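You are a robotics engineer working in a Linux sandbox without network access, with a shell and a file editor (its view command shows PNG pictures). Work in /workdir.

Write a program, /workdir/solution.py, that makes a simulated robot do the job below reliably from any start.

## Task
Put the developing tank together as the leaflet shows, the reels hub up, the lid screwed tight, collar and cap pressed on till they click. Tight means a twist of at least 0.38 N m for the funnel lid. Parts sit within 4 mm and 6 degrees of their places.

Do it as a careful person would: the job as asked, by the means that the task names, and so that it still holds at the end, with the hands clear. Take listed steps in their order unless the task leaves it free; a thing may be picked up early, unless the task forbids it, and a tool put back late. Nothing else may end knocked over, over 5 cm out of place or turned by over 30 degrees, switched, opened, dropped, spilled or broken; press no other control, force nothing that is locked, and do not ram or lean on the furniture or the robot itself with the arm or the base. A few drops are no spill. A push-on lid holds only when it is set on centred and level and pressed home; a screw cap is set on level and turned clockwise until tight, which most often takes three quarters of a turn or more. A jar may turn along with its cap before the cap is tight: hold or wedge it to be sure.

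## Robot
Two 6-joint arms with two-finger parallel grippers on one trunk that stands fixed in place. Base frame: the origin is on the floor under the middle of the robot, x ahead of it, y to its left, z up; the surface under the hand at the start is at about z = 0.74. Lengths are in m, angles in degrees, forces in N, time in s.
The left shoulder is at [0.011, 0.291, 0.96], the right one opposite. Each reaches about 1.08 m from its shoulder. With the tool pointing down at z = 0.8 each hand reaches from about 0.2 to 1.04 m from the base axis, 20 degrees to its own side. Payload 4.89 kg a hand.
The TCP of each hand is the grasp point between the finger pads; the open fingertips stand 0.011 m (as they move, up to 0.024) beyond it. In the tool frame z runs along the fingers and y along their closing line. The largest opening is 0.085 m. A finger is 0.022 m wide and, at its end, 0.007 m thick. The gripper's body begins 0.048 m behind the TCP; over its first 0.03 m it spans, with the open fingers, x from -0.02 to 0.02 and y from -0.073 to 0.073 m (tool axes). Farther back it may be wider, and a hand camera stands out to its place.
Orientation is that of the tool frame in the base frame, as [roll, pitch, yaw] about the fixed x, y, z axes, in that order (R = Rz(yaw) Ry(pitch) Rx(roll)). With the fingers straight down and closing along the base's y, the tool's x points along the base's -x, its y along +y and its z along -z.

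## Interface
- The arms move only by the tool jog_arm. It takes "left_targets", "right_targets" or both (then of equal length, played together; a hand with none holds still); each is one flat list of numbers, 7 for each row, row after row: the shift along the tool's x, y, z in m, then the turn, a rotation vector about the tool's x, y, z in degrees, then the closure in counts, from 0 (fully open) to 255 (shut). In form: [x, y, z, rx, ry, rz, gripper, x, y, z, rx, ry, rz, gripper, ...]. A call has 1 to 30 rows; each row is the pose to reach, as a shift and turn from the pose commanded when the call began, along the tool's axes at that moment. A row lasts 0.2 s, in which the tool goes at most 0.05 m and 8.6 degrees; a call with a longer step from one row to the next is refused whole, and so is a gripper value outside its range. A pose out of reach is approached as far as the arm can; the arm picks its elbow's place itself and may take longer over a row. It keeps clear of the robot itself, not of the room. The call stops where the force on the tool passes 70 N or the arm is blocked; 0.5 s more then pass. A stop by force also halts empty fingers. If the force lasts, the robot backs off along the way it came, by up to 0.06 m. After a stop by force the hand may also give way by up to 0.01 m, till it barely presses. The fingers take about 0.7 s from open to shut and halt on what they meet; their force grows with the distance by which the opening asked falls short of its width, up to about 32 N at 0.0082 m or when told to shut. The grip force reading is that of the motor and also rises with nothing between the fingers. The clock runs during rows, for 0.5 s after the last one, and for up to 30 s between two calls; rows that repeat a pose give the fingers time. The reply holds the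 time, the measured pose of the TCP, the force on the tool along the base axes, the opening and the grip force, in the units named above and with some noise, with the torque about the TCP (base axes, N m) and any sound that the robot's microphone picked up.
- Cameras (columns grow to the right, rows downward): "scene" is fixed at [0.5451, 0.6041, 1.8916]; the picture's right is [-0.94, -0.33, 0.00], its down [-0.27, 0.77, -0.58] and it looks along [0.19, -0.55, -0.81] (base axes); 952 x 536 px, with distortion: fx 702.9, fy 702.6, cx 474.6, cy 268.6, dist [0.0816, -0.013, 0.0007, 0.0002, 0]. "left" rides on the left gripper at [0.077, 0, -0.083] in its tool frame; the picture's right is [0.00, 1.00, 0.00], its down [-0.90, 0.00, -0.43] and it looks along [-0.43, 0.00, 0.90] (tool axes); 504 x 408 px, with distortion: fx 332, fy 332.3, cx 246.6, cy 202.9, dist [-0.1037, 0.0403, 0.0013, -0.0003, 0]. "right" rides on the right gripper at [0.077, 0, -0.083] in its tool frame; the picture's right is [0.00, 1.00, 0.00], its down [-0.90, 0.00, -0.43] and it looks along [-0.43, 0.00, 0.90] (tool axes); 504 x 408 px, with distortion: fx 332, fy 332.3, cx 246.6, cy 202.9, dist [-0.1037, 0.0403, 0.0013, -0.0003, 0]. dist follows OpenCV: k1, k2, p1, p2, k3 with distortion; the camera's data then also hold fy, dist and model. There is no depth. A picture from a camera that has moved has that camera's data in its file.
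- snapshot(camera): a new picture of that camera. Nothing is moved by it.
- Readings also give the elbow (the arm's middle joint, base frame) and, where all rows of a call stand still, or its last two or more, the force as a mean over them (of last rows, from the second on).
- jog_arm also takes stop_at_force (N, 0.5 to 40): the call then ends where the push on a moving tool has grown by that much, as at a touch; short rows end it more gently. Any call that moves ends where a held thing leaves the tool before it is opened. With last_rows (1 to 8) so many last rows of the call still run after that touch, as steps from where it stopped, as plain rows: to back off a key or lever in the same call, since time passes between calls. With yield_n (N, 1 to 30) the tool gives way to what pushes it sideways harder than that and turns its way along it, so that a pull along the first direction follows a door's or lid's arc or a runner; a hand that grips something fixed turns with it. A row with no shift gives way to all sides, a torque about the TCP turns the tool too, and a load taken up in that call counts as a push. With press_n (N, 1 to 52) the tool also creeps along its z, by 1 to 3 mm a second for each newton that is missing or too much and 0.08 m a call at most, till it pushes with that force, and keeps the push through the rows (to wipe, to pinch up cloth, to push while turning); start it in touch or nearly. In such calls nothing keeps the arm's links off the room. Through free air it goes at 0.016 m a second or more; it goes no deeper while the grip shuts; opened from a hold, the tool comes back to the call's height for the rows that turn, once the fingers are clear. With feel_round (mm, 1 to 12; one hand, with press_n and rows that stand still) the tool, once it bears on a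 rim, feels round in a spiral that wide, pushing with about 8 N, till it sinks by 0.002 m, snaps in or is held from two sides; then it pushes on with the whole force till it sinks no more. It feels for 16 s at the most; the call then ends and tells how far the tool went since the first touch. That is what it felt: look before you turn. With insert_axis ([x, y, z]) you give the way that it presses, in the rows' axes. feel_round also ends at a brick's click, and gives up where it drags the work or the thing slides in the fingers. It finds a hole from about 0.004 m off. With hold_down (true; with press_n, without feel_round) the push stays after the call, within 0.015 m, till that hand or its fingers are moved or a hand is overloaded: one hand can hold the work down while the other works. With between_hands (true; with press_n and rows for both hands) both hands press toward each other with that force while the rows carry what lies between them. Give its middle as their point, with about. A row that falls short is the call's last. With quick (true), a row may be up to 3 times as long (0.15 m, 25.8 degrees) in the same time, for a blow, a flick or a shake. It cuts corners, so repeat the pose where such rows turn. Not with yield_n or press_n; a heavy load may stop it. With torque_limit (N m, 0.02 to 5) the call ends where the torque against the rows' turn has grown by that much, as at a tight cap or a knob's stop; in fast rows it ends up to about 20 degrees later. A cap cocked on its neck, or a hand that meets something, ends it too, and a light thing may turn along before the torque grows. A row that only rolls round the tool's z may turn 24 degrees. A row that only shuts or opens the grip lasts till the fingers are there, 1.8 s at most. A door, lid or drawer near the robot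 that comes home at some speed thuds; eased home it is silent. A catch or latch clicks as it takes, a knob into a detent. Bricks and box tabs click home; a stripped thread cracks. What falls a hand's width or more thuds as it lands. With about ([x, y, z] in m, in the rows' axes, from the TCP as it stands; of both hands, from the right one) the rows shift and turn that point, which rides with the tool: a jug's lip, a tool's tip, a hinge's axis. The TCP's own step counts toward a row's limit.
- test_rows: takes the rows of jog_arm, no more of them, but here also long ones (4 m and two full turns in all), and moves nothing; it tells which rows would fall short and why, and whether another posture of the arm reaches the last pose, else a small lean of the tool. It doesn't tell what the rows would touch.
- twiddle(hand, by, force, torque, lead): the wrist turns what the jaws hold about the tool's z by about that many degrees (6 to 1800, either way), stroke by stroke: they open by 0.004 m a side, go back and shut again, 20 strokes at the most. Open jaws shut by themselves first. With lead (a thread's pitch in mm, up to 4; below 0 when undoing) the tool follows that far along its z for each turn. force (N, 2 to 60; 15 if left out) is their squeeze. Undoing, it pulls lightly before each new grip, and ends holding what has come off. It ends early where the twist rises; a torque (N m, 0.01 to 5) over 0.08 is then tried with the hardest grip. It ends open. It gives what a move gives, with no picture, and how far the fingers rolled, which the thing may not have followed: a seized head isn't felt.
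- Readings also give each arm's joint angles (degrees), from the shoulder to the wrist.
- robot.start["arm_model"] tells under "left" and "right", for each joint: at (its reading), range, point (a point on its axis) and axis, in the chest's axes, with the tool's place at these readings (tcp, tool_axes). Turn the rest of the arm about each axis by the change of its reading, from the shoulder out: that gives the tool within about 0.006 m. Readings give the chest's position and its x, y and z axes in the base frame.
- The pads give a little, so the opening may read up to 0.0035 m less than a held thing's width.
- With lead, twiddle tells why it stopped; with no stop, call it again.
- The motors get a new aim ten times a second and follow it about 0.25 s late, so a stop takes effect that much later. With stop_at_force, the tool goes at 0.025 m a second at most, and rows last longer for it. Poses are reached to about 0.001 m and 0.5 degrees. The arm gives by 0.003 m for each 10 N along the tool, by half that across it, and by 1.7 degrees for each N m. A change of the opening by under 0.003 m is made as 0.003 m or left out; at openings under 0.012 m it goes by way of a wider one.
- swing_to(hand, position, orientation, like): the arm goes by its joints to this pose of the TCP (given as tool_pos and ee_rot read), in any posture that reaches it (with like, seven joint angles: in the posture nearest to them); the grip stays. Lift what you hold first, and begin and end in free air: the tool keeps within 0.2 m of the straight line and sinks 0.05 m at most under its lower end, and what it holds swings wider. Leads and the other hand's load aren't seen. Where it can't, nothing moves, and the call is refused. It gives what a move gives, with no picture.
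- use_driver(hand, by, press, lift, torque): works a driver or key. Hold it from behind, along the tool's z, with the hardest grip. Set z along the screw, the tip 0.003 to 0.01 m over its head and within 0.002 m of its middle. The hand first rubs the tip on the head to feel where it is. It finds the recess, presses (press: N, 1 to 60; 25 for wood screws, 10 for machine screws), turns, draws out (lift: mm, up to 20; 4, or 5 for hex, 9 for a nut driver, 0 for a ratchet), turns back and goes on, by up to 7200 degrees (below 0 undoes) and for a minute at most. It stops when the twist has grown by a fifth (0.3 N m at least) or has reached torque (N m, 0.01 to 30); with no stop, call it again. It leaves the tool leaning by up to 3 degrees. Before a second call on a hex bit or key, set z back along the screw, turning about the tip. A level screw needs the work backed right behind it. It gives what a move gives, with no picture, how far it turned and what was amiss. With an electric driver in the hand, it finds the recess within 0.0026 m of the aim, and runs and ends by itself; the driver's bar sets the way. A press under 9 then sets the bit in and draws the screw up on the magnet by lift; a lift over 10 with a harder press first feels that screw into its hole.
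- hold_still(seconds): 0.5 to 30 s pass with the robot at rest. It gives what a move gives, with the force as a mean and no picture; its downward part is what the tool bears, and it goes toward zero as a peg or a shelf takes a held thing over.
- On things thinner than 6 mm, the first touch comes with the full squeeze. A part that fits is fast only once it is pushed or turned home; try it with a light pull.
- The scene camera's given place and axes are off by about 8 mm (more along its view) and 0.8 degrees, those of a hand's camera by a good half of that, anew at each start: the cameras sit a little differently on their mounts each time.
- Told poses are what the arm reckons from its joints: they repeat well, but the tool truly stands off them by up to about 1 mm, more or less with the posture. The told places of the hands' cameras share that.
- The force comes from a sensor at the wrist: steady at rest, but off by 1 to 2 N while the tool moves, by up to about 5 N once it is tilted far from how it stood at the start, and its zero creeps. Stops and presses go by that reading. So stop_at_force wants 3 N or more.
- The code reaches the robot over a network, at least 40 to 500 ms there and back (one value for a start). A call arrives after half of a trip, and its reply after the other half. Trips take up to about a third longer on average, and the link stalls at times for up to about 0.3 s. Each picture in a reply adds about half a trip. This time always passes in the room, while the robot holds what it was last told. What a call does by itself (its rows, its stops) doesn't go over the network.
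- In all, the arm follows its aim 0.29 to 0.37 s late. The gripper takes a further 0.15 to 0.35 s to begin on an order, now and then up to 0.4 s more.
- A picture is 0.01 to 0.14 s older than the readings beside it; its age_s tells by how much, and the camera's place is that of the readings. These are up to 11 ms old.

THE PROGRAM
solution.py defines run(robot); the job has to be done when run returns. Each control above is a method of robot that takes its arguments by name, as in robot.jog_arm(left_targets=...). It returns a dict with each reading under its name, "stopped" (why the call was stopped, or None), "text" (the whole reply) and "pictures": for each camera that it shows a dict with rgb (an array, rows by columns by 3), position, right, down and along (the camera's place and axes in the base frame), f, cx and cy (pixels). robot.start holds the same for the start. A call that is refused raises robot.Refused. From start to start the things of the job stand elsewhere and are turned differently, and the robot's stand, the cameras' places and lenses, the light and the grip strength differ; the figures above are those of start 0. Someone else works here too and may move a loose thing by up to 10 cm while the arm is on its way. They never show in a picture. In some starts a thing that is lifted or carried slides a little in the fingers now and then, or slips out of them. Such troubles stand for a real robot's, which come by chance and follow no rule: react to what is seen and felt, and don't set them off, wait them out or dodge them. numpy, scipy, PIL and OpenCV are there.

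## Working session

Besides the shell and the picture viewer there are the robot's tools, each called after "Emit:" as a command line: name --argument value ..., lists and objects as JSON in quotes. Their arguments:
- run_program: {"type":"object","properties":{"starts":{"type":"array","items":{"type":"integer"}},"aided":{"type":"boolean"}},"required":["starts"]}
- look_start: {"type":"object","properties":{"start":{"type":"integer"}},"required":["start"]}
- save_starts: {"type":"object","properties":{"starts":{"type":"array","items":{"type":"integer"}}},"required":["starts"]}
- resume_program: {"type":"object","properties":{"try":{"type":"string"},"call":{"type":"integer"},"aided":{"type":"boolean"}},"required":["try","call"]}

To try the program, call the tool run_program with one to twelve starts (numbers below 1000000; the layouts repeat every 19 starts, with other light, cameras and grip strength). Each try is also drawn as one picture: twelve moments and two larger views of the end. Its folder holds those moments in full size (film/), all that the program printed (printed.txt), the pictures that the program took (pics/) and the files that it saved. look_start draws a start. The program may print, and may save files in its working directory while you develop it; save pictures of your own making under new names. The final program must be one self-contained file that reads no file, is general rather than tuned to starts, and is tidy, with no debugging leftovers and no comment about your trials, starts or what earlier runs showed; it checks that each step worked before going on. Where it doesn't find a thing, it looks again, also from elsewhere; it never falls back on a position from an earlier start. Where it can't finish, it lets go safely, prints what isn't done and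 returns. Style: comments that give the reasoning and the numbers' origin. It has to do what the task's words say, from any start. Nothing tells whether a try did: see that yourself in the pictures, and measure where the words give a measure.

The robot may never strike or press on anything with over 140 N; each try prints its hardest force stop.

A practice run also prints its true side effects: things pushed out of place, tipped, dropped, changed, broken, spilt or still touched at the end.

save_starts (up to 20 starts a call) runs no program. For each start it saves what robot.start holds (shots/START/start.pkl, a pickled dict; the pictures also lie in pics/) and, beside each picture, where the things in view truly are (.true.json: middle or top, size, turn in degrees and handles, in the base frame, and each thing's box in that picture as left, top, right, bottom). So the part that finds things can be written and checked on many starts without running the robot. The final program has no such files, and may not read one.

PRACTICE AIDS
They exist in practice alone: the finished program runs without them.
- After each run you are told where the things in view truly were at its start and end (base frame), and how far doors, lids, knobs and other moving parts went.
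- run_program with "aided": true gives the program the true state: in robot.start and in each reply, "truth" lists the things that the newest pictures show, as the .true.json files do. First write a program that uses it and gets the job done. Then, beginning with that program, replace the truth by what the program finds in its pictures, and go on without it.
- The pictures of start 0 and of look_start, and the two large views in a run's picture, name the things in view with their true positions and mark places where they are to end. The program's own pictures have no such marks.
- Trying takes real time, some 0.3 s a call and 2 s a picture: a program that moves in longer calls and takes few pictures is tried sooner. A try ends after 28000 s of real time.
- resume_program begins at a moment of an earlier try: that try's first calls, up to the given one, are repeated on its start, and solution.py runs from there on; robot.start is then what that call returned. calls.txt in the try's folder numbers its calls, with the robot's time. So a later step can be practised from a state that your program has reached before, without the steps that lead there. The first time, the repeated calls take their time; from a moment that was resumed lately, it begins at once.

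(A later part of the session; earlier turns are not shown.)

```bash
cd /workdir; cat > solution.py <<'EOF'
import numpy as np, cv2, json
from scipy.spatial.transform import Rotation as Rot

DOWN = np.diag([-1., 1., -1.])
CAM_AT = np.array([0.077, 0, -0.083]); CAM_ALONG=np.array([-0.43,0,0.903])
def Rz(a): return Rot.from_euler('z', a, degrees=True).as_matrix()
def Ry(a): return Rot.from_euler('y', a, degrees=True).as_matrix()

class Arm:
    def __init__(s, robot, side):
        s.robot, s.side, s.grip = robot, side, 0
        s.read(robot.start); s.p, s.R = s.mp.copy(), s.mR.copy()
    def read(s, r):
        s.r = r
        s.mp = np.array(r[s.side+'_tool_pos']); s.mR = Rot.from_euler('xyz', r[s.side+'_ee_rot'], degrees=True).as_matrix()
    def move(s, p, R=None, grip=None, step=0.04, **kw):
        p=np.array(p,float)
        R = s.R if R is None else R
        if grip is not None: s.grip=grip
        d = s.R.T@(p-s.p); w = Rot.from_matrix(s.R.T@R).as_rotvec(degrees=True)
        n = max(1,int(np.ceil(max(np.linalg.norm(d)/step, np.linalg.norm(w)/8))))
        rows=[]
        for i in range(1,n+1): rows += [*(d*i/n), *(w*i/n), s.grip]
        r = s.robot.jog_arm(**{s.side+'_targets':[float(x) for x in rows]}, **kw)
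        s.read(r); s.p, s.R = p, R
        if r['stopped']: s.p, s.R = s.mp.copy(), s.mR.copy()
        print(s.side,'->',p.round(4),'got',s.mp,r[s.side+'_ee_rot'],r['stopped'],r['time_s'],list(r.get('pictures',{})))
        return r
    def look(s, target, dist, tilt, yaw=0):
        R = Rz(yaw)@Ry(-tilt)@DOWN
        p = np.array(target)-dist*(R@CAM_ALONG)-R@CAM_AT
        return s.move(p,R)

def run(robot):
    L,Rr = Arm(robot,'left'),Arm(robot,'right')
    print([m for m in dir(robot) if not m.startswith('_')])
    r=L.look([1.17,-0.04,0.87],0.40,34.5)
    print(r['text']); print(r.keys())
    r=robot.snapshot(camera='left'); print(r['text']); print(r.keys())
    for y in (0.06,-0.15):
        for t in (0.075,0.0,-0.075):
            L.look([1.172+t*0.5,y,0.87+t*0.866],0.21,34.5)
            robot.snapshot(camera='left')
EOF
```

```text
(no output)
```

Emit:
run_program --starts '[0]' --aided true

```text
start 0: the program ran to its end; ended at 13 s after 14 calls; force stops 0; side effects: none; picture: runs/002_start0/film.png
truly, at the start (base frame, m): developing tank middle [0.739, -0.211, 0.813], turned 2.0 degrees; centre column middle [0.999, -0.111, 0.807], turned -41.0 degrees; film reel middle [0.832, -0.001, 0.767], turned -129.0 degrees; film reel middle [0.791, 0.171, 0.767], turned 11.0 degrees; stirring rod middle [0.885, -0.162, 0.773], turned 125.0 degrees; reel collar middle [0.715, 0.027, 0.746], turned 151.0 degrees; funnel lid middle [0.973, -0.274, 0.762], turned 17.0 degrees; tank cap middle [0.695, -0.064, 0.748], turned -34.0 degrees; rod holder middle [0.77, -0.39, 0.755], turned -90.0 degrees
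truly, at the end (base frame, m): developing tank middle [0.739, -0.211, 0.813], turned 2.0 degrees; centre column middle [0.999, -0.111, 0.807], turned -41.0 degrees; film reel middle [0.832, -0.001, 0.767], turned -129.0 degrees; film reel middle [0.791, 0.171, 0.767], turned 11.0 degrees; stirring rod middle [0.885, -0.162, 0.773], turned 125.0 degrees; reel collar middle [0.715, 0.027, 0.746], turned 151.0 degrees; funnel lid middle [0.973, -0.274, 0.762], turned 17.0 degrees; tank cap middle [0.695, -0.064, 0.748], turned -34.0 degrees; rod holder middle [0.77, -0.39, 0.755], turned -90.0 degrees; tank leaflet middle [1.168, -0.015, 0.873], turned -90.0 degrees
['Refused', 'start']
left -> [ 0.9341 -0.04    1.0455] got [ 0.9344 -0.0392  1.0445] [-179.9, 34.4, 179.9] None 3.2 []
time_s: 3.2
left_tool_pos: [0.9344, -0.0392, 1.0445]
left_ee_rot: [-179.9, 34.4, 179.9]
left_ft_force: [2.3, 0.2, -0.5]
left_torque: [-0.02, 0.16, 0.0]
left_opening: 0.0853
left_finger_force: 0.0
left_joint angles: [23.0, 64.9, 0.0, 17.7, 114.8, 102.6, 19.2]
left_elbow: [0.412, 0.263, 1.1399]
right_tool_pos: [0.6056, -0.4075, 1.0848]
right_ee_rot: [180.0, 0.0, -180.0]
right_ft_force: [0.2, 0.5, 0.3]
right_torque: [-0.07, 0.03, -0.03]
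right_opening: 0.0853
right_finger_force: 0.0
right_joint angles: [-12.9, 5.6, 0.0, 92.7, 98.2, 90.0, -12.9]
right_elbow: [0.1021, -0.4221, 1.383]
left joints allow a turn about the tool's z of: [190.0, -150.0]
chest position: [-0.0001, 0.0001, 0.9599]
chest axes: [[1.0, -0.0001, 0.0001], [0.0001, 1.0, -0.0001], [-0.0001, 0.0001, 1.0]]
dict_keys(['stopped', 'text', 'time_s', 'left_tool_pos', 'left_ee_rot', 'left_ft_force', 'left_torque', 'left_opening', 'left_finger_force', 'left_joint angles', 'left_elbow', 'right_tool_pos', 'right_ee_rot', 'right_ft_force', 'right_torque', 'right_opening', 'right_finger_force', 'right_joint angles', 'right_elbow', "left joints allow a turn about the tool's z of", 'chest position', 'chest axes', 'truth', 'pictures'])
taken
dict_keys(['stopped', 'text', 'taken', 'truth', 'pictures'])
left -> [1.1381 0.06   1.0153] got [ 0.9534 -0.0296  1.0418] [-179.9, 34.5, 179.9] None 4.5 []
left -> [1.1006 0.06   0.9503] got [ 0.9155 -0.0289  0.9774] [-179.9, 34.7, 179.9] None 6.2 []
left -> [1.0631 0.06   0.8854] got [ 0.8783 -0.0297  0.9126] [-179.9, 34.7, 179.9] None 7.7 []
left -> [ 1.1381 -0.15    1.0153] got [ 0.9111 -0.1236  0.9693] [180.0, 34.6, 180.0] None 9.5 []
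left -> [ 1.1006 -0.15    0.9503] got [ 0.8747 -0.1235  0.9061] [-179.8, 35.0, -179.9] None 11.0 []
left -> [ 1.0631 -0.15    0.8854] got [ 0.8362 -0.1239  0.8412] [-179.8, 35.0, 180.0] None 12.5 []
```

```bash
cd /workdir; ls -R runs/002_start0; cat runs/002_start0/calls.txt | cut -c1-200; python3 -c "
from PIL import Image
import glob
fs=sorted(glob.glob('runs/002_start0/pics/*left.png'))
print(fs)
W=Image.new('RGB',(1008*2,816*2))
for k,f in enumerate([fs[-7],fs[-4],fs[-2],fs[-1]]): W.paste(Image.open(f).rotate(180).resize((1008,816),Image.LANCZOS),((k%2)*1008,(k//2)*816))
W.save('v/a.png')
"
```

```text
runs/002_start0:
calls.txt
film
film.png
pics
printed.txt
solution.py

runs/002_start0/film:
00_0s.png
01_0s.png
02_6s.png
03_6s.png
04_6s.png
05_6s.png
06_11s.png
07_11s.png
08_11s.png
09_11s.png
10_13s.png
11_13s.png

runs/002_start0/pics:
000_left.json
000_left.png
000_right.json
000_right.png
000_scene.json
000_scene.png
002_left.json
002_left.png
004_left.json
004_left.png
007_left.json
007_left.png
009_left.json
009_left.png
011_left.json
011_left.png
013_left.json
013_left.png
016_left.json
016_left.png
1 3.2 s jog_arm
2 3.4 s snapshot
3 4.5 s jog_arm
4 4.7 s snapshot
5 6.2 s jog_arm
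6 6.4 s snapshot
7 7.7 s jog_arm
8 7.8 s snapshot
9 9.5 s jog_arm
10 9.7 s snapshot
11 11.0 s jog_arm
12 11.2 s snapshot
13 12.5 s jog_arm
14 12.7 s snapshot
['runs/002_start0/pics/000_left.png', 'runs/002_start0/pics/002_left.png', 'runs/002_start0/pics/004_left.png', 'runs/002_start0/pics/007_left.png', 'runs/002_start0/pics/009_left.png', 'runs/002_start0/pics/011_left.png', 'runs/002_start0/pics/013_left.png', 'runs/002_start0/pics/016_left.png']
```

View /workdir/v/a.png

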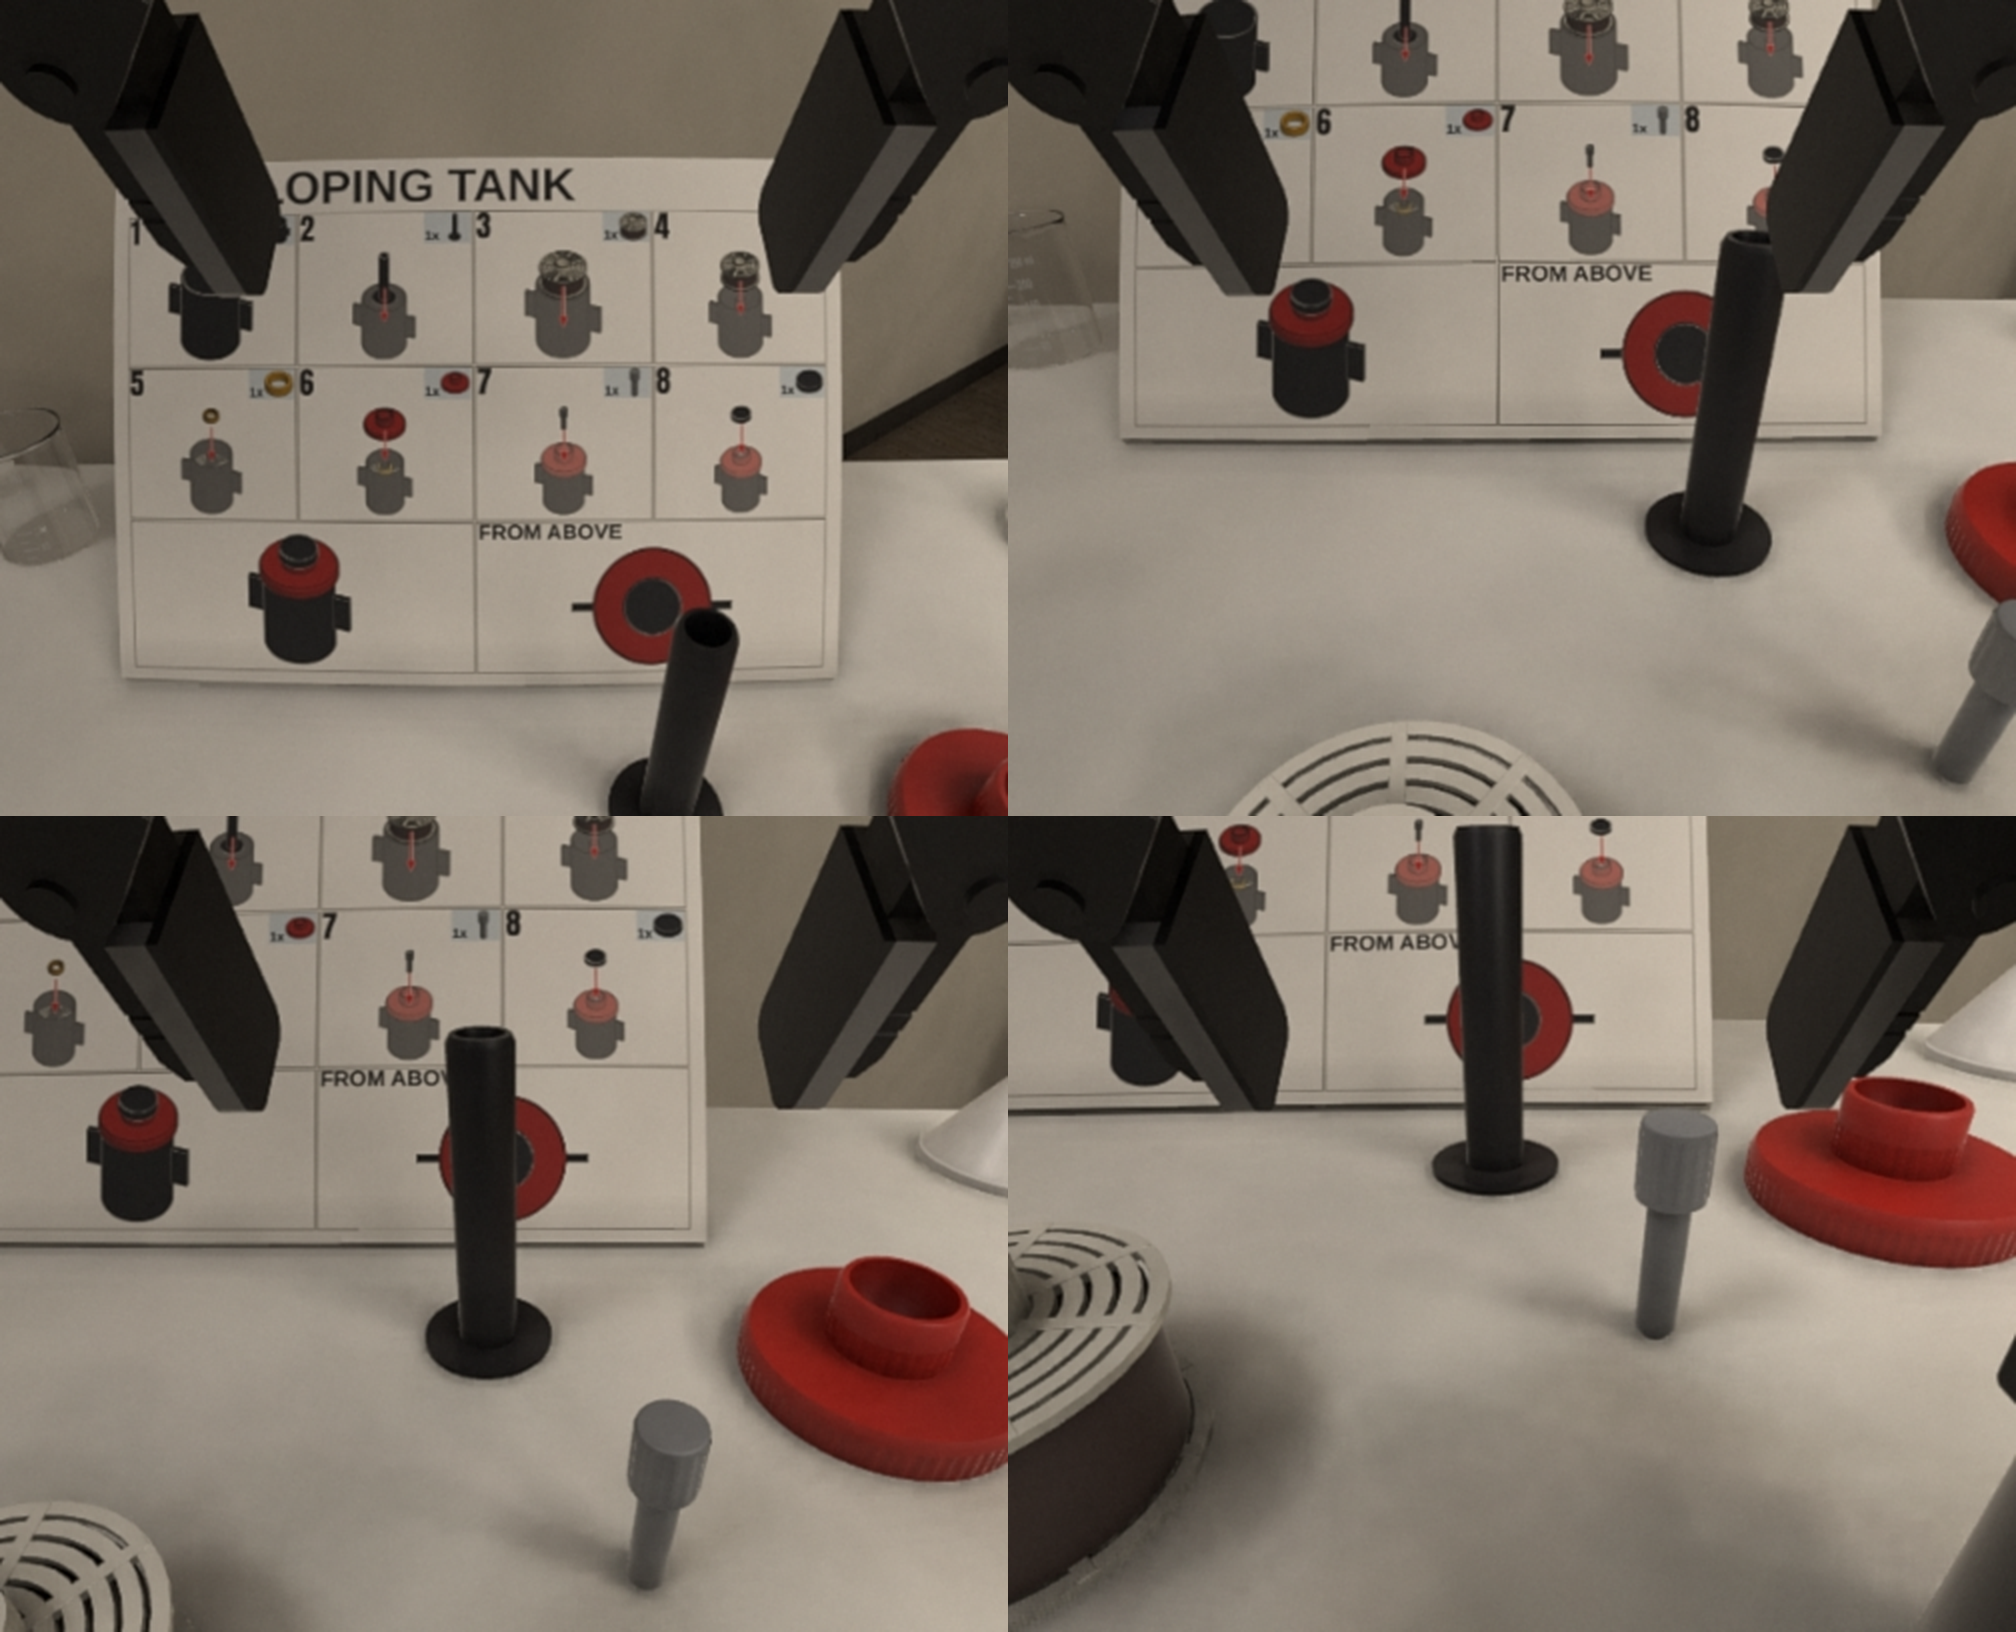

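```bash
cd /workdir; python3 -c "
import json,pickle,numpy as np
np.set_printoptions(precision=4,suppress=True,linewidth=200)
for i in range(19):
    s=pickle.load(open(f'shots/{i}/start.pkl','rb'))
    t={}
    for c in ('scene','left','right'):
        for x in json.load(open(f'shots/{i}/pics/000_{c}.true.json'))['things']: t[(x['name'],tuple(x['centre']))]=x
    m=s['arm_model']
    bl=np.array(m['left']['point'][0]);br=np.array(m['right']['point'][0])
    print(i,bl,br,' | '.join(f\"{x['name'].split()[-1]} {np.hypot(*(np.array(x['centre'])-bl)[:2]):.2f}/{np.hypot(*(np.array(x['centre'])-br)[:2]):.2f}\" for x in t.values() if x['name'] not in ('rod holder','tank leaflet')), [x['centre'] for x in t.values() if x['name']=='tank leaflet'])
for i in range(19):
    s=pickle.load(open(f'shots/{i}/start.pkl','rb'))
    print(i,[(round(s['pictures'][c]['f']),round(s['pictures'][c]['cx']),round(s['pictures'][c]['cy']),s['pictures'][c]['rgb'].shape[:2],s['pictures'][c]['dist'][:2]) for c in ('left','right')], s['left_opening'])
from scipy.spatial.transform import Rotation as Rot
for i in range(0,19,2):
    s=pickle.load(open(f'shots/{i}/start.pkl','rb'))
    for c in ('left','right'):
        R=Rot.from_euler('xyz',s[c+'_ee_rot'],degrees=True).as_matrix(); p=s['pictures'][c]
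        print(i,c,R.T@(p['position']-s[c+'_tool_pos']),R.T@p['along'],R.T@p['right'])
"
```

```text
0 [0.06 0.42 0.  ] [ 0.06 -0.42  0.  ] tank 0.93/0.71 | column 1.08/0.99 | reel 0.88/0.88 | reel 0.77/0.94 | rod 1.01/0.86 | collar 0.76/0.79 | lid 1.15/0.92 | cap 0.80/0.73 []
1 [0.06 0.42 0.  ] [ 0.06 -0.42  0.  ] tank 0.91/0.86 | column 1.08/0.93 | reel 0.79/1.04 | reel 0.77/0.90 | rod 0.97/0.78 | collar 0.91/0.97 | lid 1.13/0.82 | cap 0.80/0.68 []
2 [0.06 0.42 0.  ] [ 0.06 -0.42  0.  ] tank 0.87/1.02 | column 0.83/1.12 | reel 0.64/1.07 | reel 0.69/0.93 | rod 1.01/0.88 | collar 0.95/1.26 | lid 0.83/0.86 | cap 0.89/0.66 []
3 [0.06 0.42 0.  ] [ 0.06 -0.42  0.  ] tank 0.91/0.80 | column 1.00/0.96 | reel 0.85/1.13 | reel 0.88/0.97 | rod 0.95/0.61 | collar 0.98/0.70 | lid 1.15/0.85 | cap 0.77/0.72 []
4 [0.06 0.42 0.  ] [ 0.06 -0.42  0.  ] tank 0.86/0.86 | column 0.69/1.02 | reel 0.77/0.97 | reel 0.95/1.08 | rod 0.88/0.69 | collar 0.99/0.97 | lid 1.05/0.86 | cap 1.20/0.85 []
5 [0.06 0.42 0.  ] [ 0.06 -0.42  0.  ] tank 0.81/0.83 | column 1.06/0.96 | reel 0.85/1.14 | reel 0.64/0.94 | rod 1.21/0.89 | collar 1.01/1.02 | lid 0.94/0.79 | cap 0.86/0.66 []
6 [0.06 0.42 0.  ] [ 0.06 -0.42  0.  ] tank 0.86/0.74 | column 0.87/1.01 | reel 1.01/0.96 | reel 0.81/1.09 | rod 0.97/0.61 | collar 0.74/0.88 | lid 1.07/0.84 | cap 0.91/0.66 []
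7 [0.06 0.42 0.  ] [ 0.06 -0.42  0.  ] tank 0.78/0.72 | column 0.96/0.91 | reel 0.83/1.01 | reel 0.68/0.99 | rod 0.96/0.75 | collar 0.85/1.15 | lid 1.10/0.88 | cap 0.88/0.93 []
8 [0.06 0.42 0.  ] [ 0.06 -0.42  0.  ] tank 0.81/0.74 | column 0.88/1.05 | reel 0.80/1.15 | reel 0.88/0.95 | rod 1.00/0.79 | collar 0.75/1.03 | lid 1.01/0.90 | cap 0.67/0.82 []
9 [0.06 0.42 0.  ] [ 0.06 -0.42  0.  ] tank 0.84/1.03 | column 0.67/0.82 | reel 0.84/1.23 | reel 0.67/1.12 | rod 0.83/0.89 | collar 0.85/1.16 | lid 0.96/0.89 | cap 0.77/0.79 []
10 [0.06 0.42 0.  ] [ 0.06 -0.42  0.  ] tank 0.87/0.94 | column 0.75/0.76 | reel 0.86/1.07 | reel 0.72/1.04 | rod 1.12/0.90 | collar 0.87/0.79 | lid 0.99/0.81 | cap 0.87/0.69 []
11 [0.06 0.42 0.  ] [ 0.06 -0.42  0.  ] tank 0.80/0.91 | column 0.73/0.75 | reel 0.93/1.26 | reel 0.72/1.07 | rod 1.10/0.86 | collar 0.79/0.69 | lid 1.00/0.85 | cap 0.89/0.68 []
12 [0.06 0.42 0.  ] [ 0.06 -0.42  0.  ] tank 0.99/0.89 | column 0.92/0.98 | reel 0.85/1.13 | reel 0.72/0.83 | rod 1.15/0.80 | collar 0.87/0.88 | lid 1.06/0.81 | cap 0.86/0.71 []
13 [0.06 0.42 0.  ] [ 0.06 -0.42  0.  ] tank 0.89/1.06 | column 0.77/0.91 | reel 0.82/1.17 | reel 0.65/1.03 | rod 1.10/0.77 | collar 0.83/0.81 | lid 0.94/0.95 | cap 0.98/0.81 []
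14 [0.06 0.42 0.  ] [ 0.06 -0.42  0.  ] tank 0.95/0.90 | column 0.85/0.92 | reel 0.86/1.14 | reel 0.82/0.77 | rod 1.14/0.84 | collar 0.92/1.08 | lid 1.08/0.87 | cap 0.85/0.68 []
15 [0.06 0.42 0.  ] [ 0.06 -0.42  0.  ] tank 0.74/0.91 | column 0.64/1.08 | reel 1.03/1.26 | reel 0.91/1.06 | rod 1.03/0.81 | collar 0.90/1.17 | lid 0.87/0.83 | cap 0.80/0.69 []
16 [0.06 0.42 0.  ] [ 0.06 -0.42  0.  ] tank 0.92/0.91 | column 0.69/0.80 | reel 0.91/1.15 | reel 0.65/0.97 | rod 0.85/0.74 | collar 0.75/0.77 | lid 1.05/0.88 | cap 0.74/0.93 []
17 [0.06 0.42 0.  ] [ 0.06 -0.42  0.  ] tank 0.88/1.08 | column 0.78/0.81 | reel 0.70/0.88 | reel 1.04/1.08 | rod 0.86/0.68 | collar 0.95/1.23 | lid 0.89/0.96 | cap 0.96/0.92 []
18 [0.06 0.42 0.  ] [ 0.06 -0.42  0.  ] tank 0.87/0.94 | column 1.03/1.08 | reel 0.85/1.12 | reel 0.68/0.94 | rod 1.10/0.86 | collar 0.84/0.74 | lid 1.00/0.86 | cap 1.11/1.06 []
0 [(332, 247, 203, (408, 504), array([-0.1037,  0.0403])), (332, 247, 203, (408, 504), array([-0.1037,  0.0403]))] 0.0853
1 [(332, 247, 203, (408, 504), array([-0.1037,  0.0403])), (332, 247, 203, (408, 504), array([-0.1037,  0.0403]))] 0.0851
2 [(332, 247, 203, (408, 504), array([-0.1037,  0.0403])), (332, 247, 203, (408, 504), array([-0.1037,  0.0403]))] 0.0851
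3 [(332, 247, 203, (408, 504), array([-0.1037,  0.0403])), (332, 247, 203, (408, 504), array([-0.1037,  0.0403]))] 0.0853
4 [(332, 247, 203, (408, 504), array([-0.1037,  0.0403])), (332, 247, 203, (408, 504), array([-0.1037,  0.0403]))] 0.0852
5 [(332, 247, 203, (408, 504), array([-0.1037,  0.0403])), (332, 247, 203, (408, 504), array([-0.1037,  0.0403]))] 0.0852
6 [(332, 247, 203, (408, 504), array([-0.1037,  0.0403])), (332, 247, 203, (408, 504), array([-0.1037,  0.0403]))] 0.0853
7 [(332, 247, 203, (408, 504), array([-0.1037,  0.0403])), (332, 247, 203, (408, 504), array([-0.1037,  0.0403]))] 0.0851
8 [(332, 247, 203, (408, 504), array([-0.1037,  0.0403])), (332, 247, 203, (408, 504), array([-0.1037,  0.0403]))] 0.0851
9 [(332, 247, 203, (408, 504), array([-0.1037,  0.0403])), (332, 247, 203, (408, 504), array([-0.1037,  0.0403]))] 0.0851
10 [(332, 247, 203, (408, 504), array([-0.1037,  0.0403])), (332, 247, 203, (408, 504), array([-0.1037,  0.0403]))] 0.0852
11 [(332, 247, 203, (408, 504), array([-0.1037,  0.0403])), (332, 247, 203, (408, 504), array([-0.1037,  0.0403]))] 0.0852
12 [(332, 247, 203, (408, 504), array([-0.1037,  0.0403])), (332, 247, 203, (408, 504), array([-0.1037,  0.0403]))] 0.0851
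13 [(332, 247, 203, (408, 504), array([-0.1037,  0.0403])), (332, 247, 203, (408, 504), array([-0.1037,  0.0403]))] 0.0851
14 [(332, 247, 203, (408, 504), array([-0.1037,  0.0403])), (332, 247, 203, (408, 504), array([-0.1037,  0.0403]))] 0.0852
15 [(332, 247, 203, (408, 504), array([-0.1037,  0.0403])), (332, 247, 203, (408, 504), array([-0.1037,  0.0403]))] 0.0853
16 [(332, 247, 203, (408, 504), array([-0.1037,  0.0403])), (332, 247, 203, (408, 504), array([-0.1037,  0.0403]))] 0.0851
17 [(332, 247, 203, (408, 504), array([-0.1037,  0.0403])), (332, 247, 203, (408, 504), array([-0.1037,  0.0403]))] 0.0852
18 [(332, 247, 203, (408, 504), array([-0.1037,  0.0403])), (332, 247, 203, (408, 504), array([-0.1037,  0.0403]))] 0.0851
0 left [ 0.0763  0.0005 -0.0831] [-0.4308  0.0002  0.9025] [0.0011 1.     0.0004]
0 right [ 0.0771 -0.0009 -0.0826] [-0.4303 -0.0001  0.9027] [0.0012 1.     0.0007]
2 left [ 0.0758 -0.0003 -0.0833] [-0.4309  0.0004  0.9025] [-0.001   1.     -0.0011]
2 right [ 0.0778 -0.0005 -0.0824] [-0.431   0.0003  0.9023] [-0.002   1.     -0.0012]
4 left [ 0.0765 -0.0005 -0.0833] [-0.4306  0.0001  0.9026] [-0.0005  1.     -0.0004]
4 right [ 0.078  -0.     -0.0822] [-0.4309  0.0003  0.9023] [-0.0004  1.     -0.0005]
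6 left [ 0.0764 -0.0002 -0.0832] [-0.4296 -0.0014  0.903 ] [-0.0004  1.      0.0014]
6 right [ 0.0777 -0.0003 -0.0824] [-0.4293 -0.0017  0.9032] [-0.0002  1.      0.0019]
8 left [ 0.0772  0.0009 -0.0833] [-0.4302  0.0011  0.9028] [ 0.0016  1.     -0.0004]
8 right [ 0.0763 -0.0003 -0.0822] [-0.4303  0.0015  0.9027] [ 0.001   1.     -0.0012]
10 left [ 0.077   0.0006 -0.0829] [-0.43    0.0016  0.9029] [ 0.0001  1.     -0.0016]
10 right [ 0.076  -0.0001 -0.0822] [-0.4302  0.0006  0.9028] [ 0.0004  1.     -0.0007]
12 left [ 0.0762 -0.0004 -0.0834] [-0.4301 -0.0005  0.9029] [-0.001   1.      0.0001]
12 right [ 0.0778 -0.0002 -0.0823] [-0.4296 -0.0009  0.903 ] [-0.0017  1.      0.0001]
14 left [ 0.0763  0.0007 -0.0833] [-0.4311 -0.0012  0.9024] [0.0005 1.     0.0016]
14 right [ 0.0766 -0.0007 -0.0829] [-0.4311 -0.0013  0.9023] [0.0006 1.     0.0018]
16 left [ 0.0767  0.0006 -0.0832] [-0.4324 -0.0006  0.9017] [0.0016 1.     0.0014]
16 right [ 0.0763 -0.0007 -0.0824] [-0.4307 -0.0013  0.9025] [0.0015 1.     0.0023]
18 left [ 0.0774 -0.0007 -0.0833] [-0.4278 -0.0015  0.9039] [0.     1.     0.0017]
18 right [ 0.0773  0.0005 -0.0823] [-0.4275  0.0004  0.9041] [0.0011 1.     0.0002]
```

```bash
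cd /workdir; mkdir -p dev; cat > dev/lib0.py <<'EOF'
import numpy as np, cv2, json, pickle
from scipy.spatial.transform import Rotation as Rot
np.set_printoptions(precision=4,suppress=True,linewidth=200)
DOWN = np.diag([-1., 1., -1.])
CAM_AT = np.array([0.077, 0, -0.083]); CAM_ALONG=np.array([-0.43,0,0.903])
def Rz(a): return Rot.from_euler('z', a, degrees=True).as_matrix()
def Ry(a): return Rot.from_euler('y', a, degrees=True).as_matrix()
def Rx(a): return Rot.from_euler('x', a, degrees=True).as_matrix()
def ori(heading, tilt, roll=0): return Rz(heading)@Ry(-tilt)@DOWN@Rz(roll)

class Arm:
    def __init__(s, robot, side):
        s.robot, s.side, s.grip = robot, side, 0
        s.read(robot.start); s.p, s.R = s.mp.copy(), s.mR.copy()
        if s.r[side+'_finger_force']>3: s.grip=255
        else: s.grip=int(np.clip(round((0.0853-s.r[side+'_opening'])/0.0853*255),0,255))
    def read(s, r):
        s.r = r
        s.mp = np.array(r[s.side+'_tool_pos']); s.mR = Rot.from_euler('xyz', r[s.side+'_ee_rot'], degrees=True).as_matrix()
    def move(s, p=None, R=None, grip=None, step=0.04, turn=8, hold=0, **kw):
        p=s.p if p is None else np.array(p,float)
        R = s.R if R is None else R
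        if grip is not None: s.grip=grip
        d = s.R.T@(p-s.p); w = Rot.from_matrix(s.R.T@R).as_rotvec(degrees=True)
        n = max(1,int(np.ceil(max(np.linalg.norm(d)/step, np.linalg.norm(w)/turn))))
        if n+hold>30:
            s.move(s.p+(p-s.p)/2, s.R@Rot.from_rotvec(w/2,degrees=True).as_matrix(),step=step,turn=turn,**kw)
            if s.r['stopped']: return s.r
            return s.move(p,R,step=step,turn=turn,hold=hold,**kw)
        rows=[]
        for i in list(range(1,n+1))+[n]*hold: rows += [*(d*i/n), *(w*i/n), s.grip]
        r = s.robot.jog_arm(**{s.side+'_targets':[float(x) for x in rows]}, **kw)
        s.read(r); s.p, s.R = p, R
        if r['stopped'] or np.linalg.norm(s.mp-p)>0.004: s.p, s.R = s.mp.copy(), s.mR.copy()
        std={'stopped','text','time_s','truth','pictures','chest position','chest axes'}
        extra={k:v for k,v in r.items() if k not in std and not k.startswith(('left','right'))}
        print(r['time_s'],s.side,'->',p.round(4),'got',s.mp,r[s.side+'_ee_rot'],'F',r[s.side+'_ft_force'],'T',r[s.side+'_torque'],'op',r[s.side+'_opening'],r[s.side+'_finger_force'],'el',r[s.side+'_joint angles'][3],r['stopped'] or '',extra or '')
        return r
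    def look(s, target, dist, R):
        p = np.array(target)-dist*(R@CAM_ALONG)-R@CAM_AT
        s.move(p,R,hold=1)
        return s.snap()
    def snap(s):
        return s.robot.snapshot(camera=s.side)
def truth(r,name):
    return [t for t in r['truth'] if t['name']==name] if isinstance(r['truth'],list) else r['truth']
EOF
cat > dev/e2.py <<'EOF'
def run(robot):
    L,Rr = Arm(robot,'left'),Arm(robot,'right')
    print(robot.start['truth'])
    # start 10: tank .85,.07 column .69,.01 reel .90,.24 reel .77,.34 rod .95,-.27 collar .77,-.07 lid .84,-.19 cap .71,-.17
    top=ori(0,-25.5)
    L.look([.77,.34,.79],0.14,top)
    L.look([.77,.34,.77],0.16,ori(0,0))
    L.move([.62,.34,.9],ori(0,20))
    L.look([.77,.34,.79],0.2,ori(0,45))
    L.move([.62,.30,1.0],ori(0,0))
    L.look([.85,.07,.886],0.16,ori(-20,0))
    L.look([.85,.07,.886],0.19,ori(-20,-10))
    L.move([.55,.30,1.05],ori(0,0))
    Rr.look([.84,-.19,.78],0.17,ori(0,0))
    Rr.look([.77,-.07,.75],0.15,ori(0,0))
    Rr.look([.71,-.17,.75],0.15,ori(0,0))
    Rr.move([.65,-.17,1.0],ori(0,0))
    Rr.look([.69,.01,.874],0.14,top)
    Rr.move([.55,-.1,1.0],ori(0,0))
    Rr.look([.69,.01,.81],0.24,ori(0,55))
    Rr.move([.55,-.17,.9],ori(0,55))
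    Rr.look([.71,-.17,.78],0.17,ori(0,55))
    Rr.move([.55,-.3,1.],ori(0,0))
EOF
cat dev/lib0.py dev/e2.py > solution.py
```

```text
(no output)
```

Emit:
run_program --starts '[10]' --aided true

```text
start 10: the program ran to its end; ended at 43 s after 29 calls; force stops 0; side effects: none; picture: runs/003_start10/film.png
truly, at the start (base frame, m): developing tank middle [0.855, 0.073, 0.813], turned -143.0 degrees; centre column middle [0.685, 0.014, 0.807], turned 13.0 degrees; film reel middle [0.899, 0.239, 0.767], turned -9.0 degrees; film reel middle [0.772, 0.338, 0.767], turned -77.0 degrees; stirring rod middle [0.95, -0.265, 0.773], turned 171.0 degrees; reel collar middle [0.772, -0.074, 0.746], turned 25.0 degrees; funnel lid middle [0.842, -0.193, 0.762], turned 6.0 degrees; tank cap middle [0.706, -0.167, 0.748], turned 57.0 degrees; rod holder middle [0.77, -0.34, 0.755], turned -90.0 degrees
truly, at the end (base frame, m): developing tank middle [0.855, 0.073, 0.813], turned -143.0 degrees; centre column middle [0.685, 0.014, 0.807], turned 13.0 degrees; film reel middle [0.899, 0.239, 0.767], turned -9.0 degrees; film reel middle [0.772, 0.338, 0.767], turned -77.0 degrees; stirring rod middle [0.95, -0.265, 0.773], turned 171.0 degrees; reel collar middle [0.772, -0.074, 0.746], turned 25.0 degrees; funnel lid middle [0.842, -0.193, 0.762], turned 6.0 degrees; tank cap middle [0.706, -0.167, 0.748], turned 57.0 degrees; rod holder middle [0.77, -0.34, 0.755], turned -90.0 degrees
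[-180.0, -0.1, 179.9] F [0.0, -0.3, -0.2] T [0.04, 0.0, 0.0] op 0.0852 0.0 el 81.0  
7.3 left -> [0.62 0.34 0.9 ] got [0.6199 0.3402 0.8997] [-179.9, 20.3, 179.9] F [-0.9, -0.6, 0.5] T [0.08, -0.08, 0.02] op 0.0852 0.0 el 122.7  
9.1 left -> [0.6946 0.34   0.8526] got [0.6947 0.3401 0.8528] [-179.9, 44.9, 180.0] F [-0.9, -1.6, 0.4] T [0.19, -0.04, 0.17] op 0.0852 0.1 el 124.8  
11.5 left -> [0.62 0.3  1.  ] got [0.6194 0.3    0.9998] [180.0, 0.1, 179.8] F [0.0, 0.0, -0.2] T [-0.02, 0.03, -0.01] op 0.0852 0.1 el 98.1  
14.4 left -> [0.8577 0.0672 0.9475] got [0.8576 0.0674 0.9476] [180.0, 0.0, 160.2] F [-0.2, -0.4, 0.3] T [0.05, -0.01, 0.0] op 0.0852 0.0 el 26.6  
16.0 left -> [0.8601 0.0663 0.974 ] got [0.8571 0.068  0.9581] [-179.9, -4.0, 159.9] F [0.1, -0.6, 0.2] T [0.07, 0.04, -0.01] op 0.0852 0.1 el 4.4  
19.4 left -> [0.55 0.3  1.05] got [0.5493 0.2989 1.0513] [-180.0, 0.0, -179.9] F [-0.3, -0.4, 0.2] T [0.07, -0.04, -0.01] op 0.0852 0.1 el 102.9  
22.7 right -> [ 0.8439 -0.19    0.8505] got [ 0.8443 -0.1899  0.8497] [179.9, -0.1, 180.0] F [-0.2, 0.0, 0.5] T [0.0, -0.03, 0.01] op 0.0852 0.0 el 56.9  
24.9 right -> [ 0.7825 -0.07    0.8024] got [ 0.7826 -0.0695  0.8021] [-180.0, 0.0, 180.0] F [0.7, -0.5, 0.2] T [0.08, 0.09, 0.0] op 0.0852 0.0 el 63.0  
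26.9 right -> [ 0.7225 -0.17    0.8024] got [ 0.7231 -0.1704  0.802 ] [179.9, 0.0, 180.0] F [0.5, 0.1, 0.2] T [0.0, 0.08, 0.0] op 0.0852 0.0 el 85.3  
29.3 right -> [ 0.65 -0.17  1.  ] got [ 0.6501 -0.1699  0.9998] [179.9, 0.1, 180.0] F [0.4, -0.5, -0.2] T [0.09, 0.05, 0.0] op 0.0852 0.0 el 86.2  
31.6 right -> [0.7239 0.01   0.906 ] got [0.7238 0.0104 0.9051] [-179.7, -25.5, -179.9] F [1.2, -1.0, -0.7] T [0.14, 0.22, -0.05] op 0.0852 0.0 el 18.8  
34.0 right -> [ 0.55 -0.1   1.  ] got [ 0.5499 -0.0999  0.9997] [-180.0, 0.0, -179.9] F [0.5, -0.1, 0.2] T [0.03, 0.09, -0.01] op 0.0852 0.1 el 95.9  
36.5 right -> [0.5654 0.01   0.8652] got [0.5653 0.0105 0.865 ] [179.9, 54.8, 179.9] F [-1.1, 0.5, 0.6] T [-0.05, -0.06, -0.08] op 0.0852 0.0 el 114.1  
38.7 right -> [ 0.55 -0.17  0.9 ] got [ 0.5501 -0.1695  0.9   ] [179.8, 54.9, 180.0] F [-1.3, 0.8, -0.5] T [-0.09, -0.19, -0.14] op 0.0852 0.0 el 137.1  
40.5 right -> [ 0.6545 -0.17    0.8236] got [ 0.6546 -0.1697  0.8229] [-180.0, 54.9, 179.9] F [-1.4, 0.8, 0.4] T [-0.08, -0.09, -0.13] op 0.0852 0.1 el 121.8  
43.3 right -> [ 0.55 -0.3   1.  ] got [ 0.5499 -0.2999  0.9999] [-179.8, 0.2, -179.8] F [1.0, 0.1, 0.0] T [-0.01, 0.15, -0.01] op 0.0852 0.0 el 108.5
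```

```bash
cd /workdir; cat > mont.py <<'EOF'
import sys,glob
from PIL import Image, ImageDraw
def mont(fs,out='v/a.png',cols=3,scale=1.25,gamma=1.0):
    ims=[Image.open(f).convert('RGB') for f in fs]
    w,h=int(504*scale),int(408*scale)
    W=Image.new('RGB',(w*cols,h*((len(ims)+cols-1)//cols)))
    for k,(im,f) in enumerate(zip(ims,fs)):
        if gamma!=1: im=im.point(lambda v:int(255*(v/255)**gamma))
        s=min(w/im.width,h/im.height)
        im=im.resize((int(im.width*s),int(im.height*s)),Image.LANCZOS)
        ImageDraw.Draw(im).text((4,4),f.split('/')[-1],fill=(255,255,0))
        W.paste(im,((k%cols)*w,(k//cols)*h))
    W.save(out)
if __name__=='__main__':
    import argparse
    a=argparse.ArgumentParser(); a.add_argument('fs',nargs='+'); a.add_argument('-c',type=int,default=3); a.add_argument('-s',type=float,default=1.25); a.add_argument('-g',type=float,default=1.0); a.add_argument('-o',default='v/a.png')
    a=a.parse_args(); mont(a.fs,a.o,a.c,a.s,a.g)
EOF
head -c 600 runs/003_start10/printed.txt; ls runs/003_start10/pics/*.png | tail -n +4; python3 mont.py $(ls runs/003_start10/pics/*.png | tail -n +4) -c 4 -s 1 -g 0.7
```

```text
[{'name': 'developing tank', 'centre': [0.855, 0.073, 0.813], 'size': [0.152, 0.104, 0.146], 'yaw': -143.0, 'tilt': 0, 'foot_top_z': [0.74, 0.886]}, {'name': 'centre column', 'centre': [0.685, 0.014, 0.807], 'size': [0.056, 0.056, 0.134], 'yaw': 13.0, 'tilt': 0, 'foot_top_z': [0.74, 0.874]}, {'name': 'film reel', 'centre': [0.899, 0.239, 0.767], 'size': [0.092, 0.092, 0.054], 'yaw': -9.0, 'tilt': 0, 'foot_top_z': [0.74, 0.794]}, {'name': 'film reel', 'centre': [0.772, 0.338, 0.767], 'size': [0.092, 0.092, 0.054], 'yaw': -77.0, 'tilt': 0, 'foot_top_z': [0.74, 0.794]}, {'name': 'stirring rod', 'runs/003_start10/pics/002_left.png
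runs/003_start10/pics/005_left.png
runs/003_start10/pics/008_left.png
runs/003_start10/pics/012_left.png
runs/003_start10/pics/014_left.png
runs/003_start10/pics/018_right.png
runs/003_start10/pics/021_right.png
runs/003_start10/pics/023_right.png
runs/003_start10/pics/027_right.png
runs/003_start10/pics/030_right.png
runs/003_start10/pics/034_right.png
```

View /workdir/v/a.png

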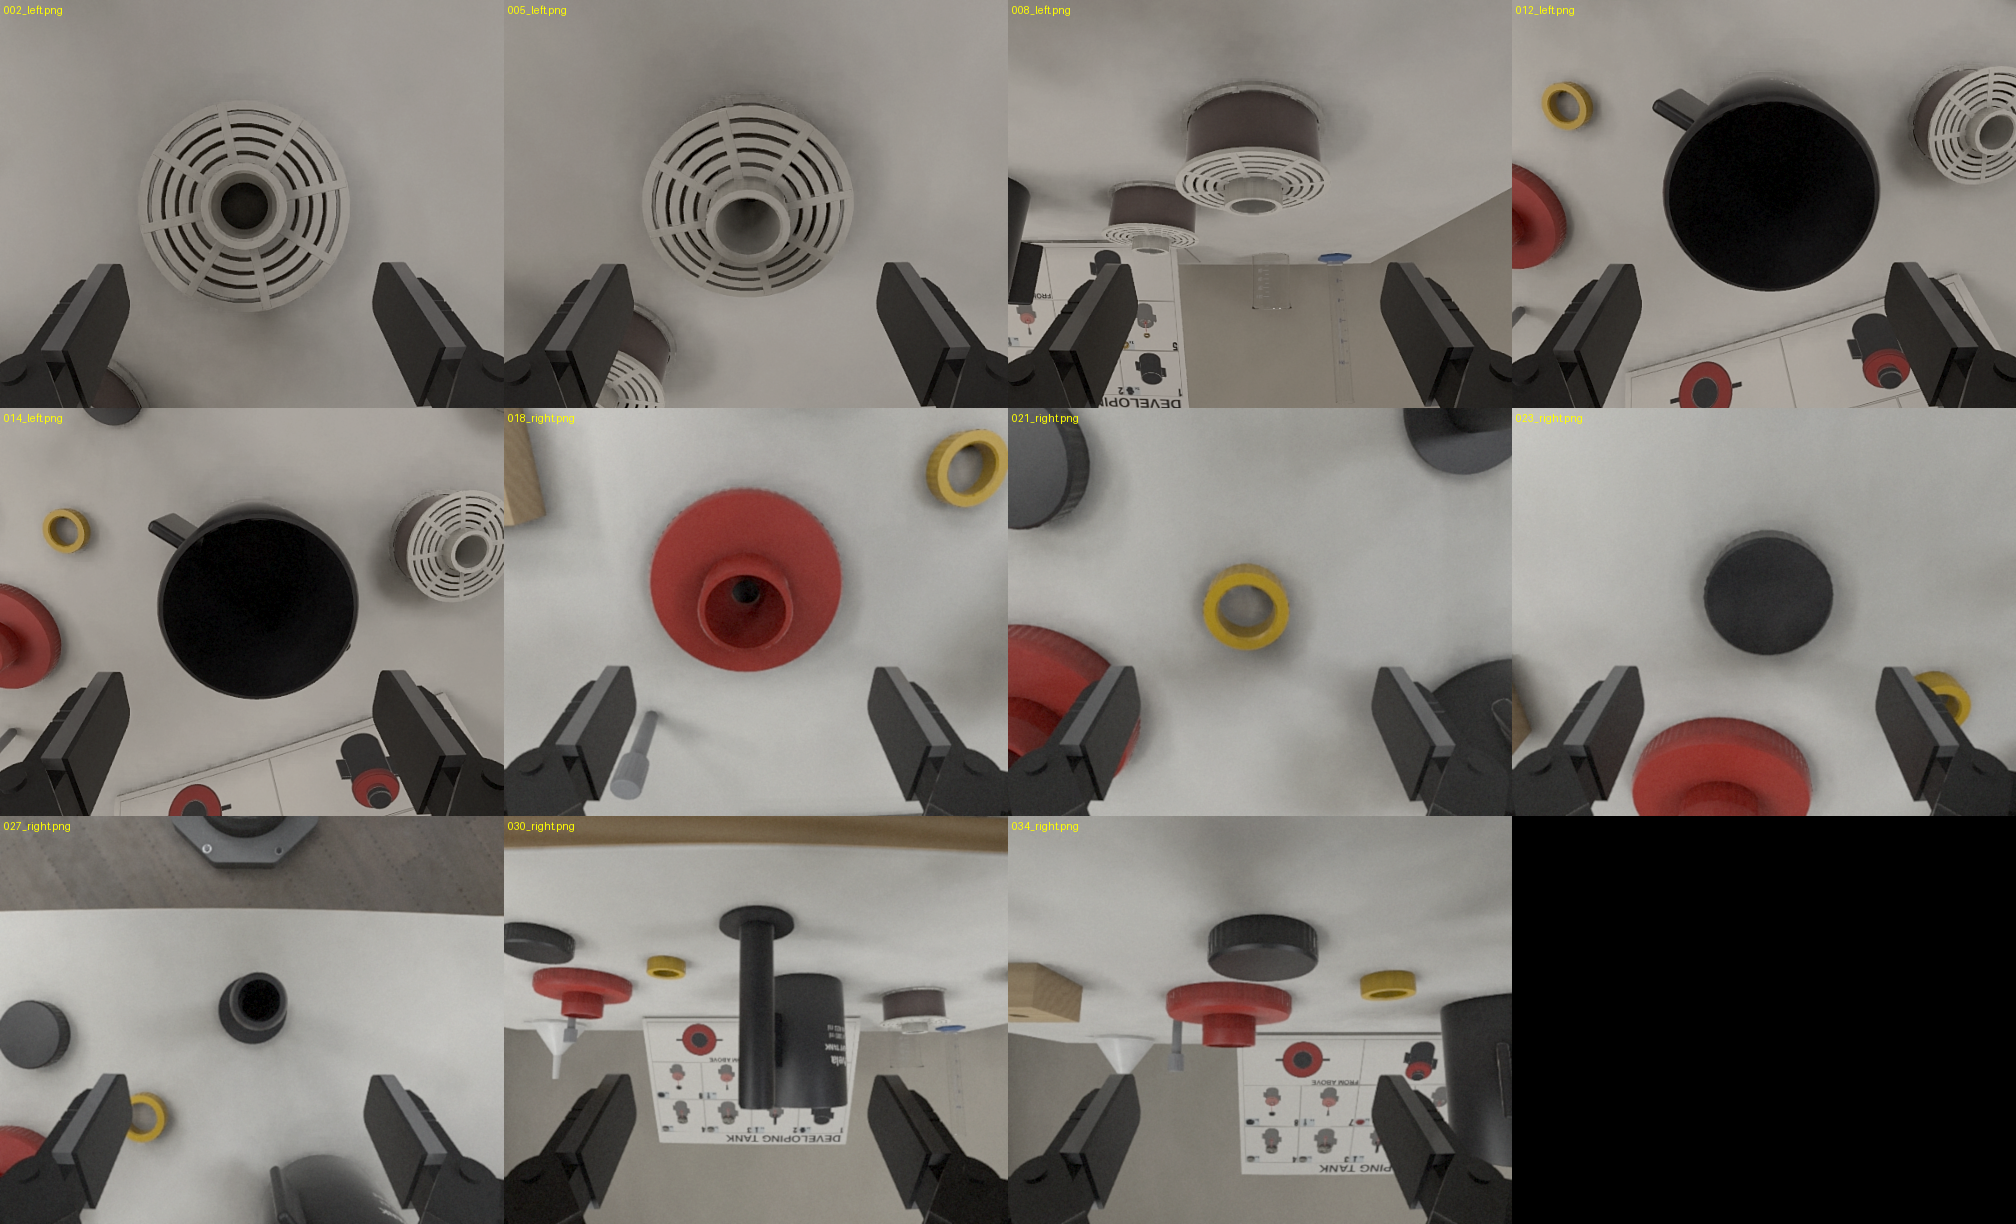

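```bash
cd /workdir; python3 -c "
from PIL import Image
P='runs/003_start10/pics/'
L=[('005_left',(120,80,370,310),0.8),('008_left',(140,60,350,240),0.8),('012_left',(130,60,380,300),0.35),('018_right',(130,60,360,280),0.7),('021_right',(180,140,300,260),0.8),('034_right',(150,80,420,270),0.7),('030_right',(190,70,400,310),0.5),('027_right',(200,140,310,240),0.5)]
W=Image.new('RGB',(2000,1000))
for k,(f,b,g) in enumerate(L):
    im=Image.open(P+f+'.png').convert('RGB').crop(b).point(lambda v:int(255*(v/255)**g)); s=500/max(im.size)
    W.paste(im.resize((int(im.width*s),int(im.height*s)),Image.BICUBIC),((k%4)*500,(k//4)*500))
W.save('v/a.png')
"
```

```text
(no output)
```

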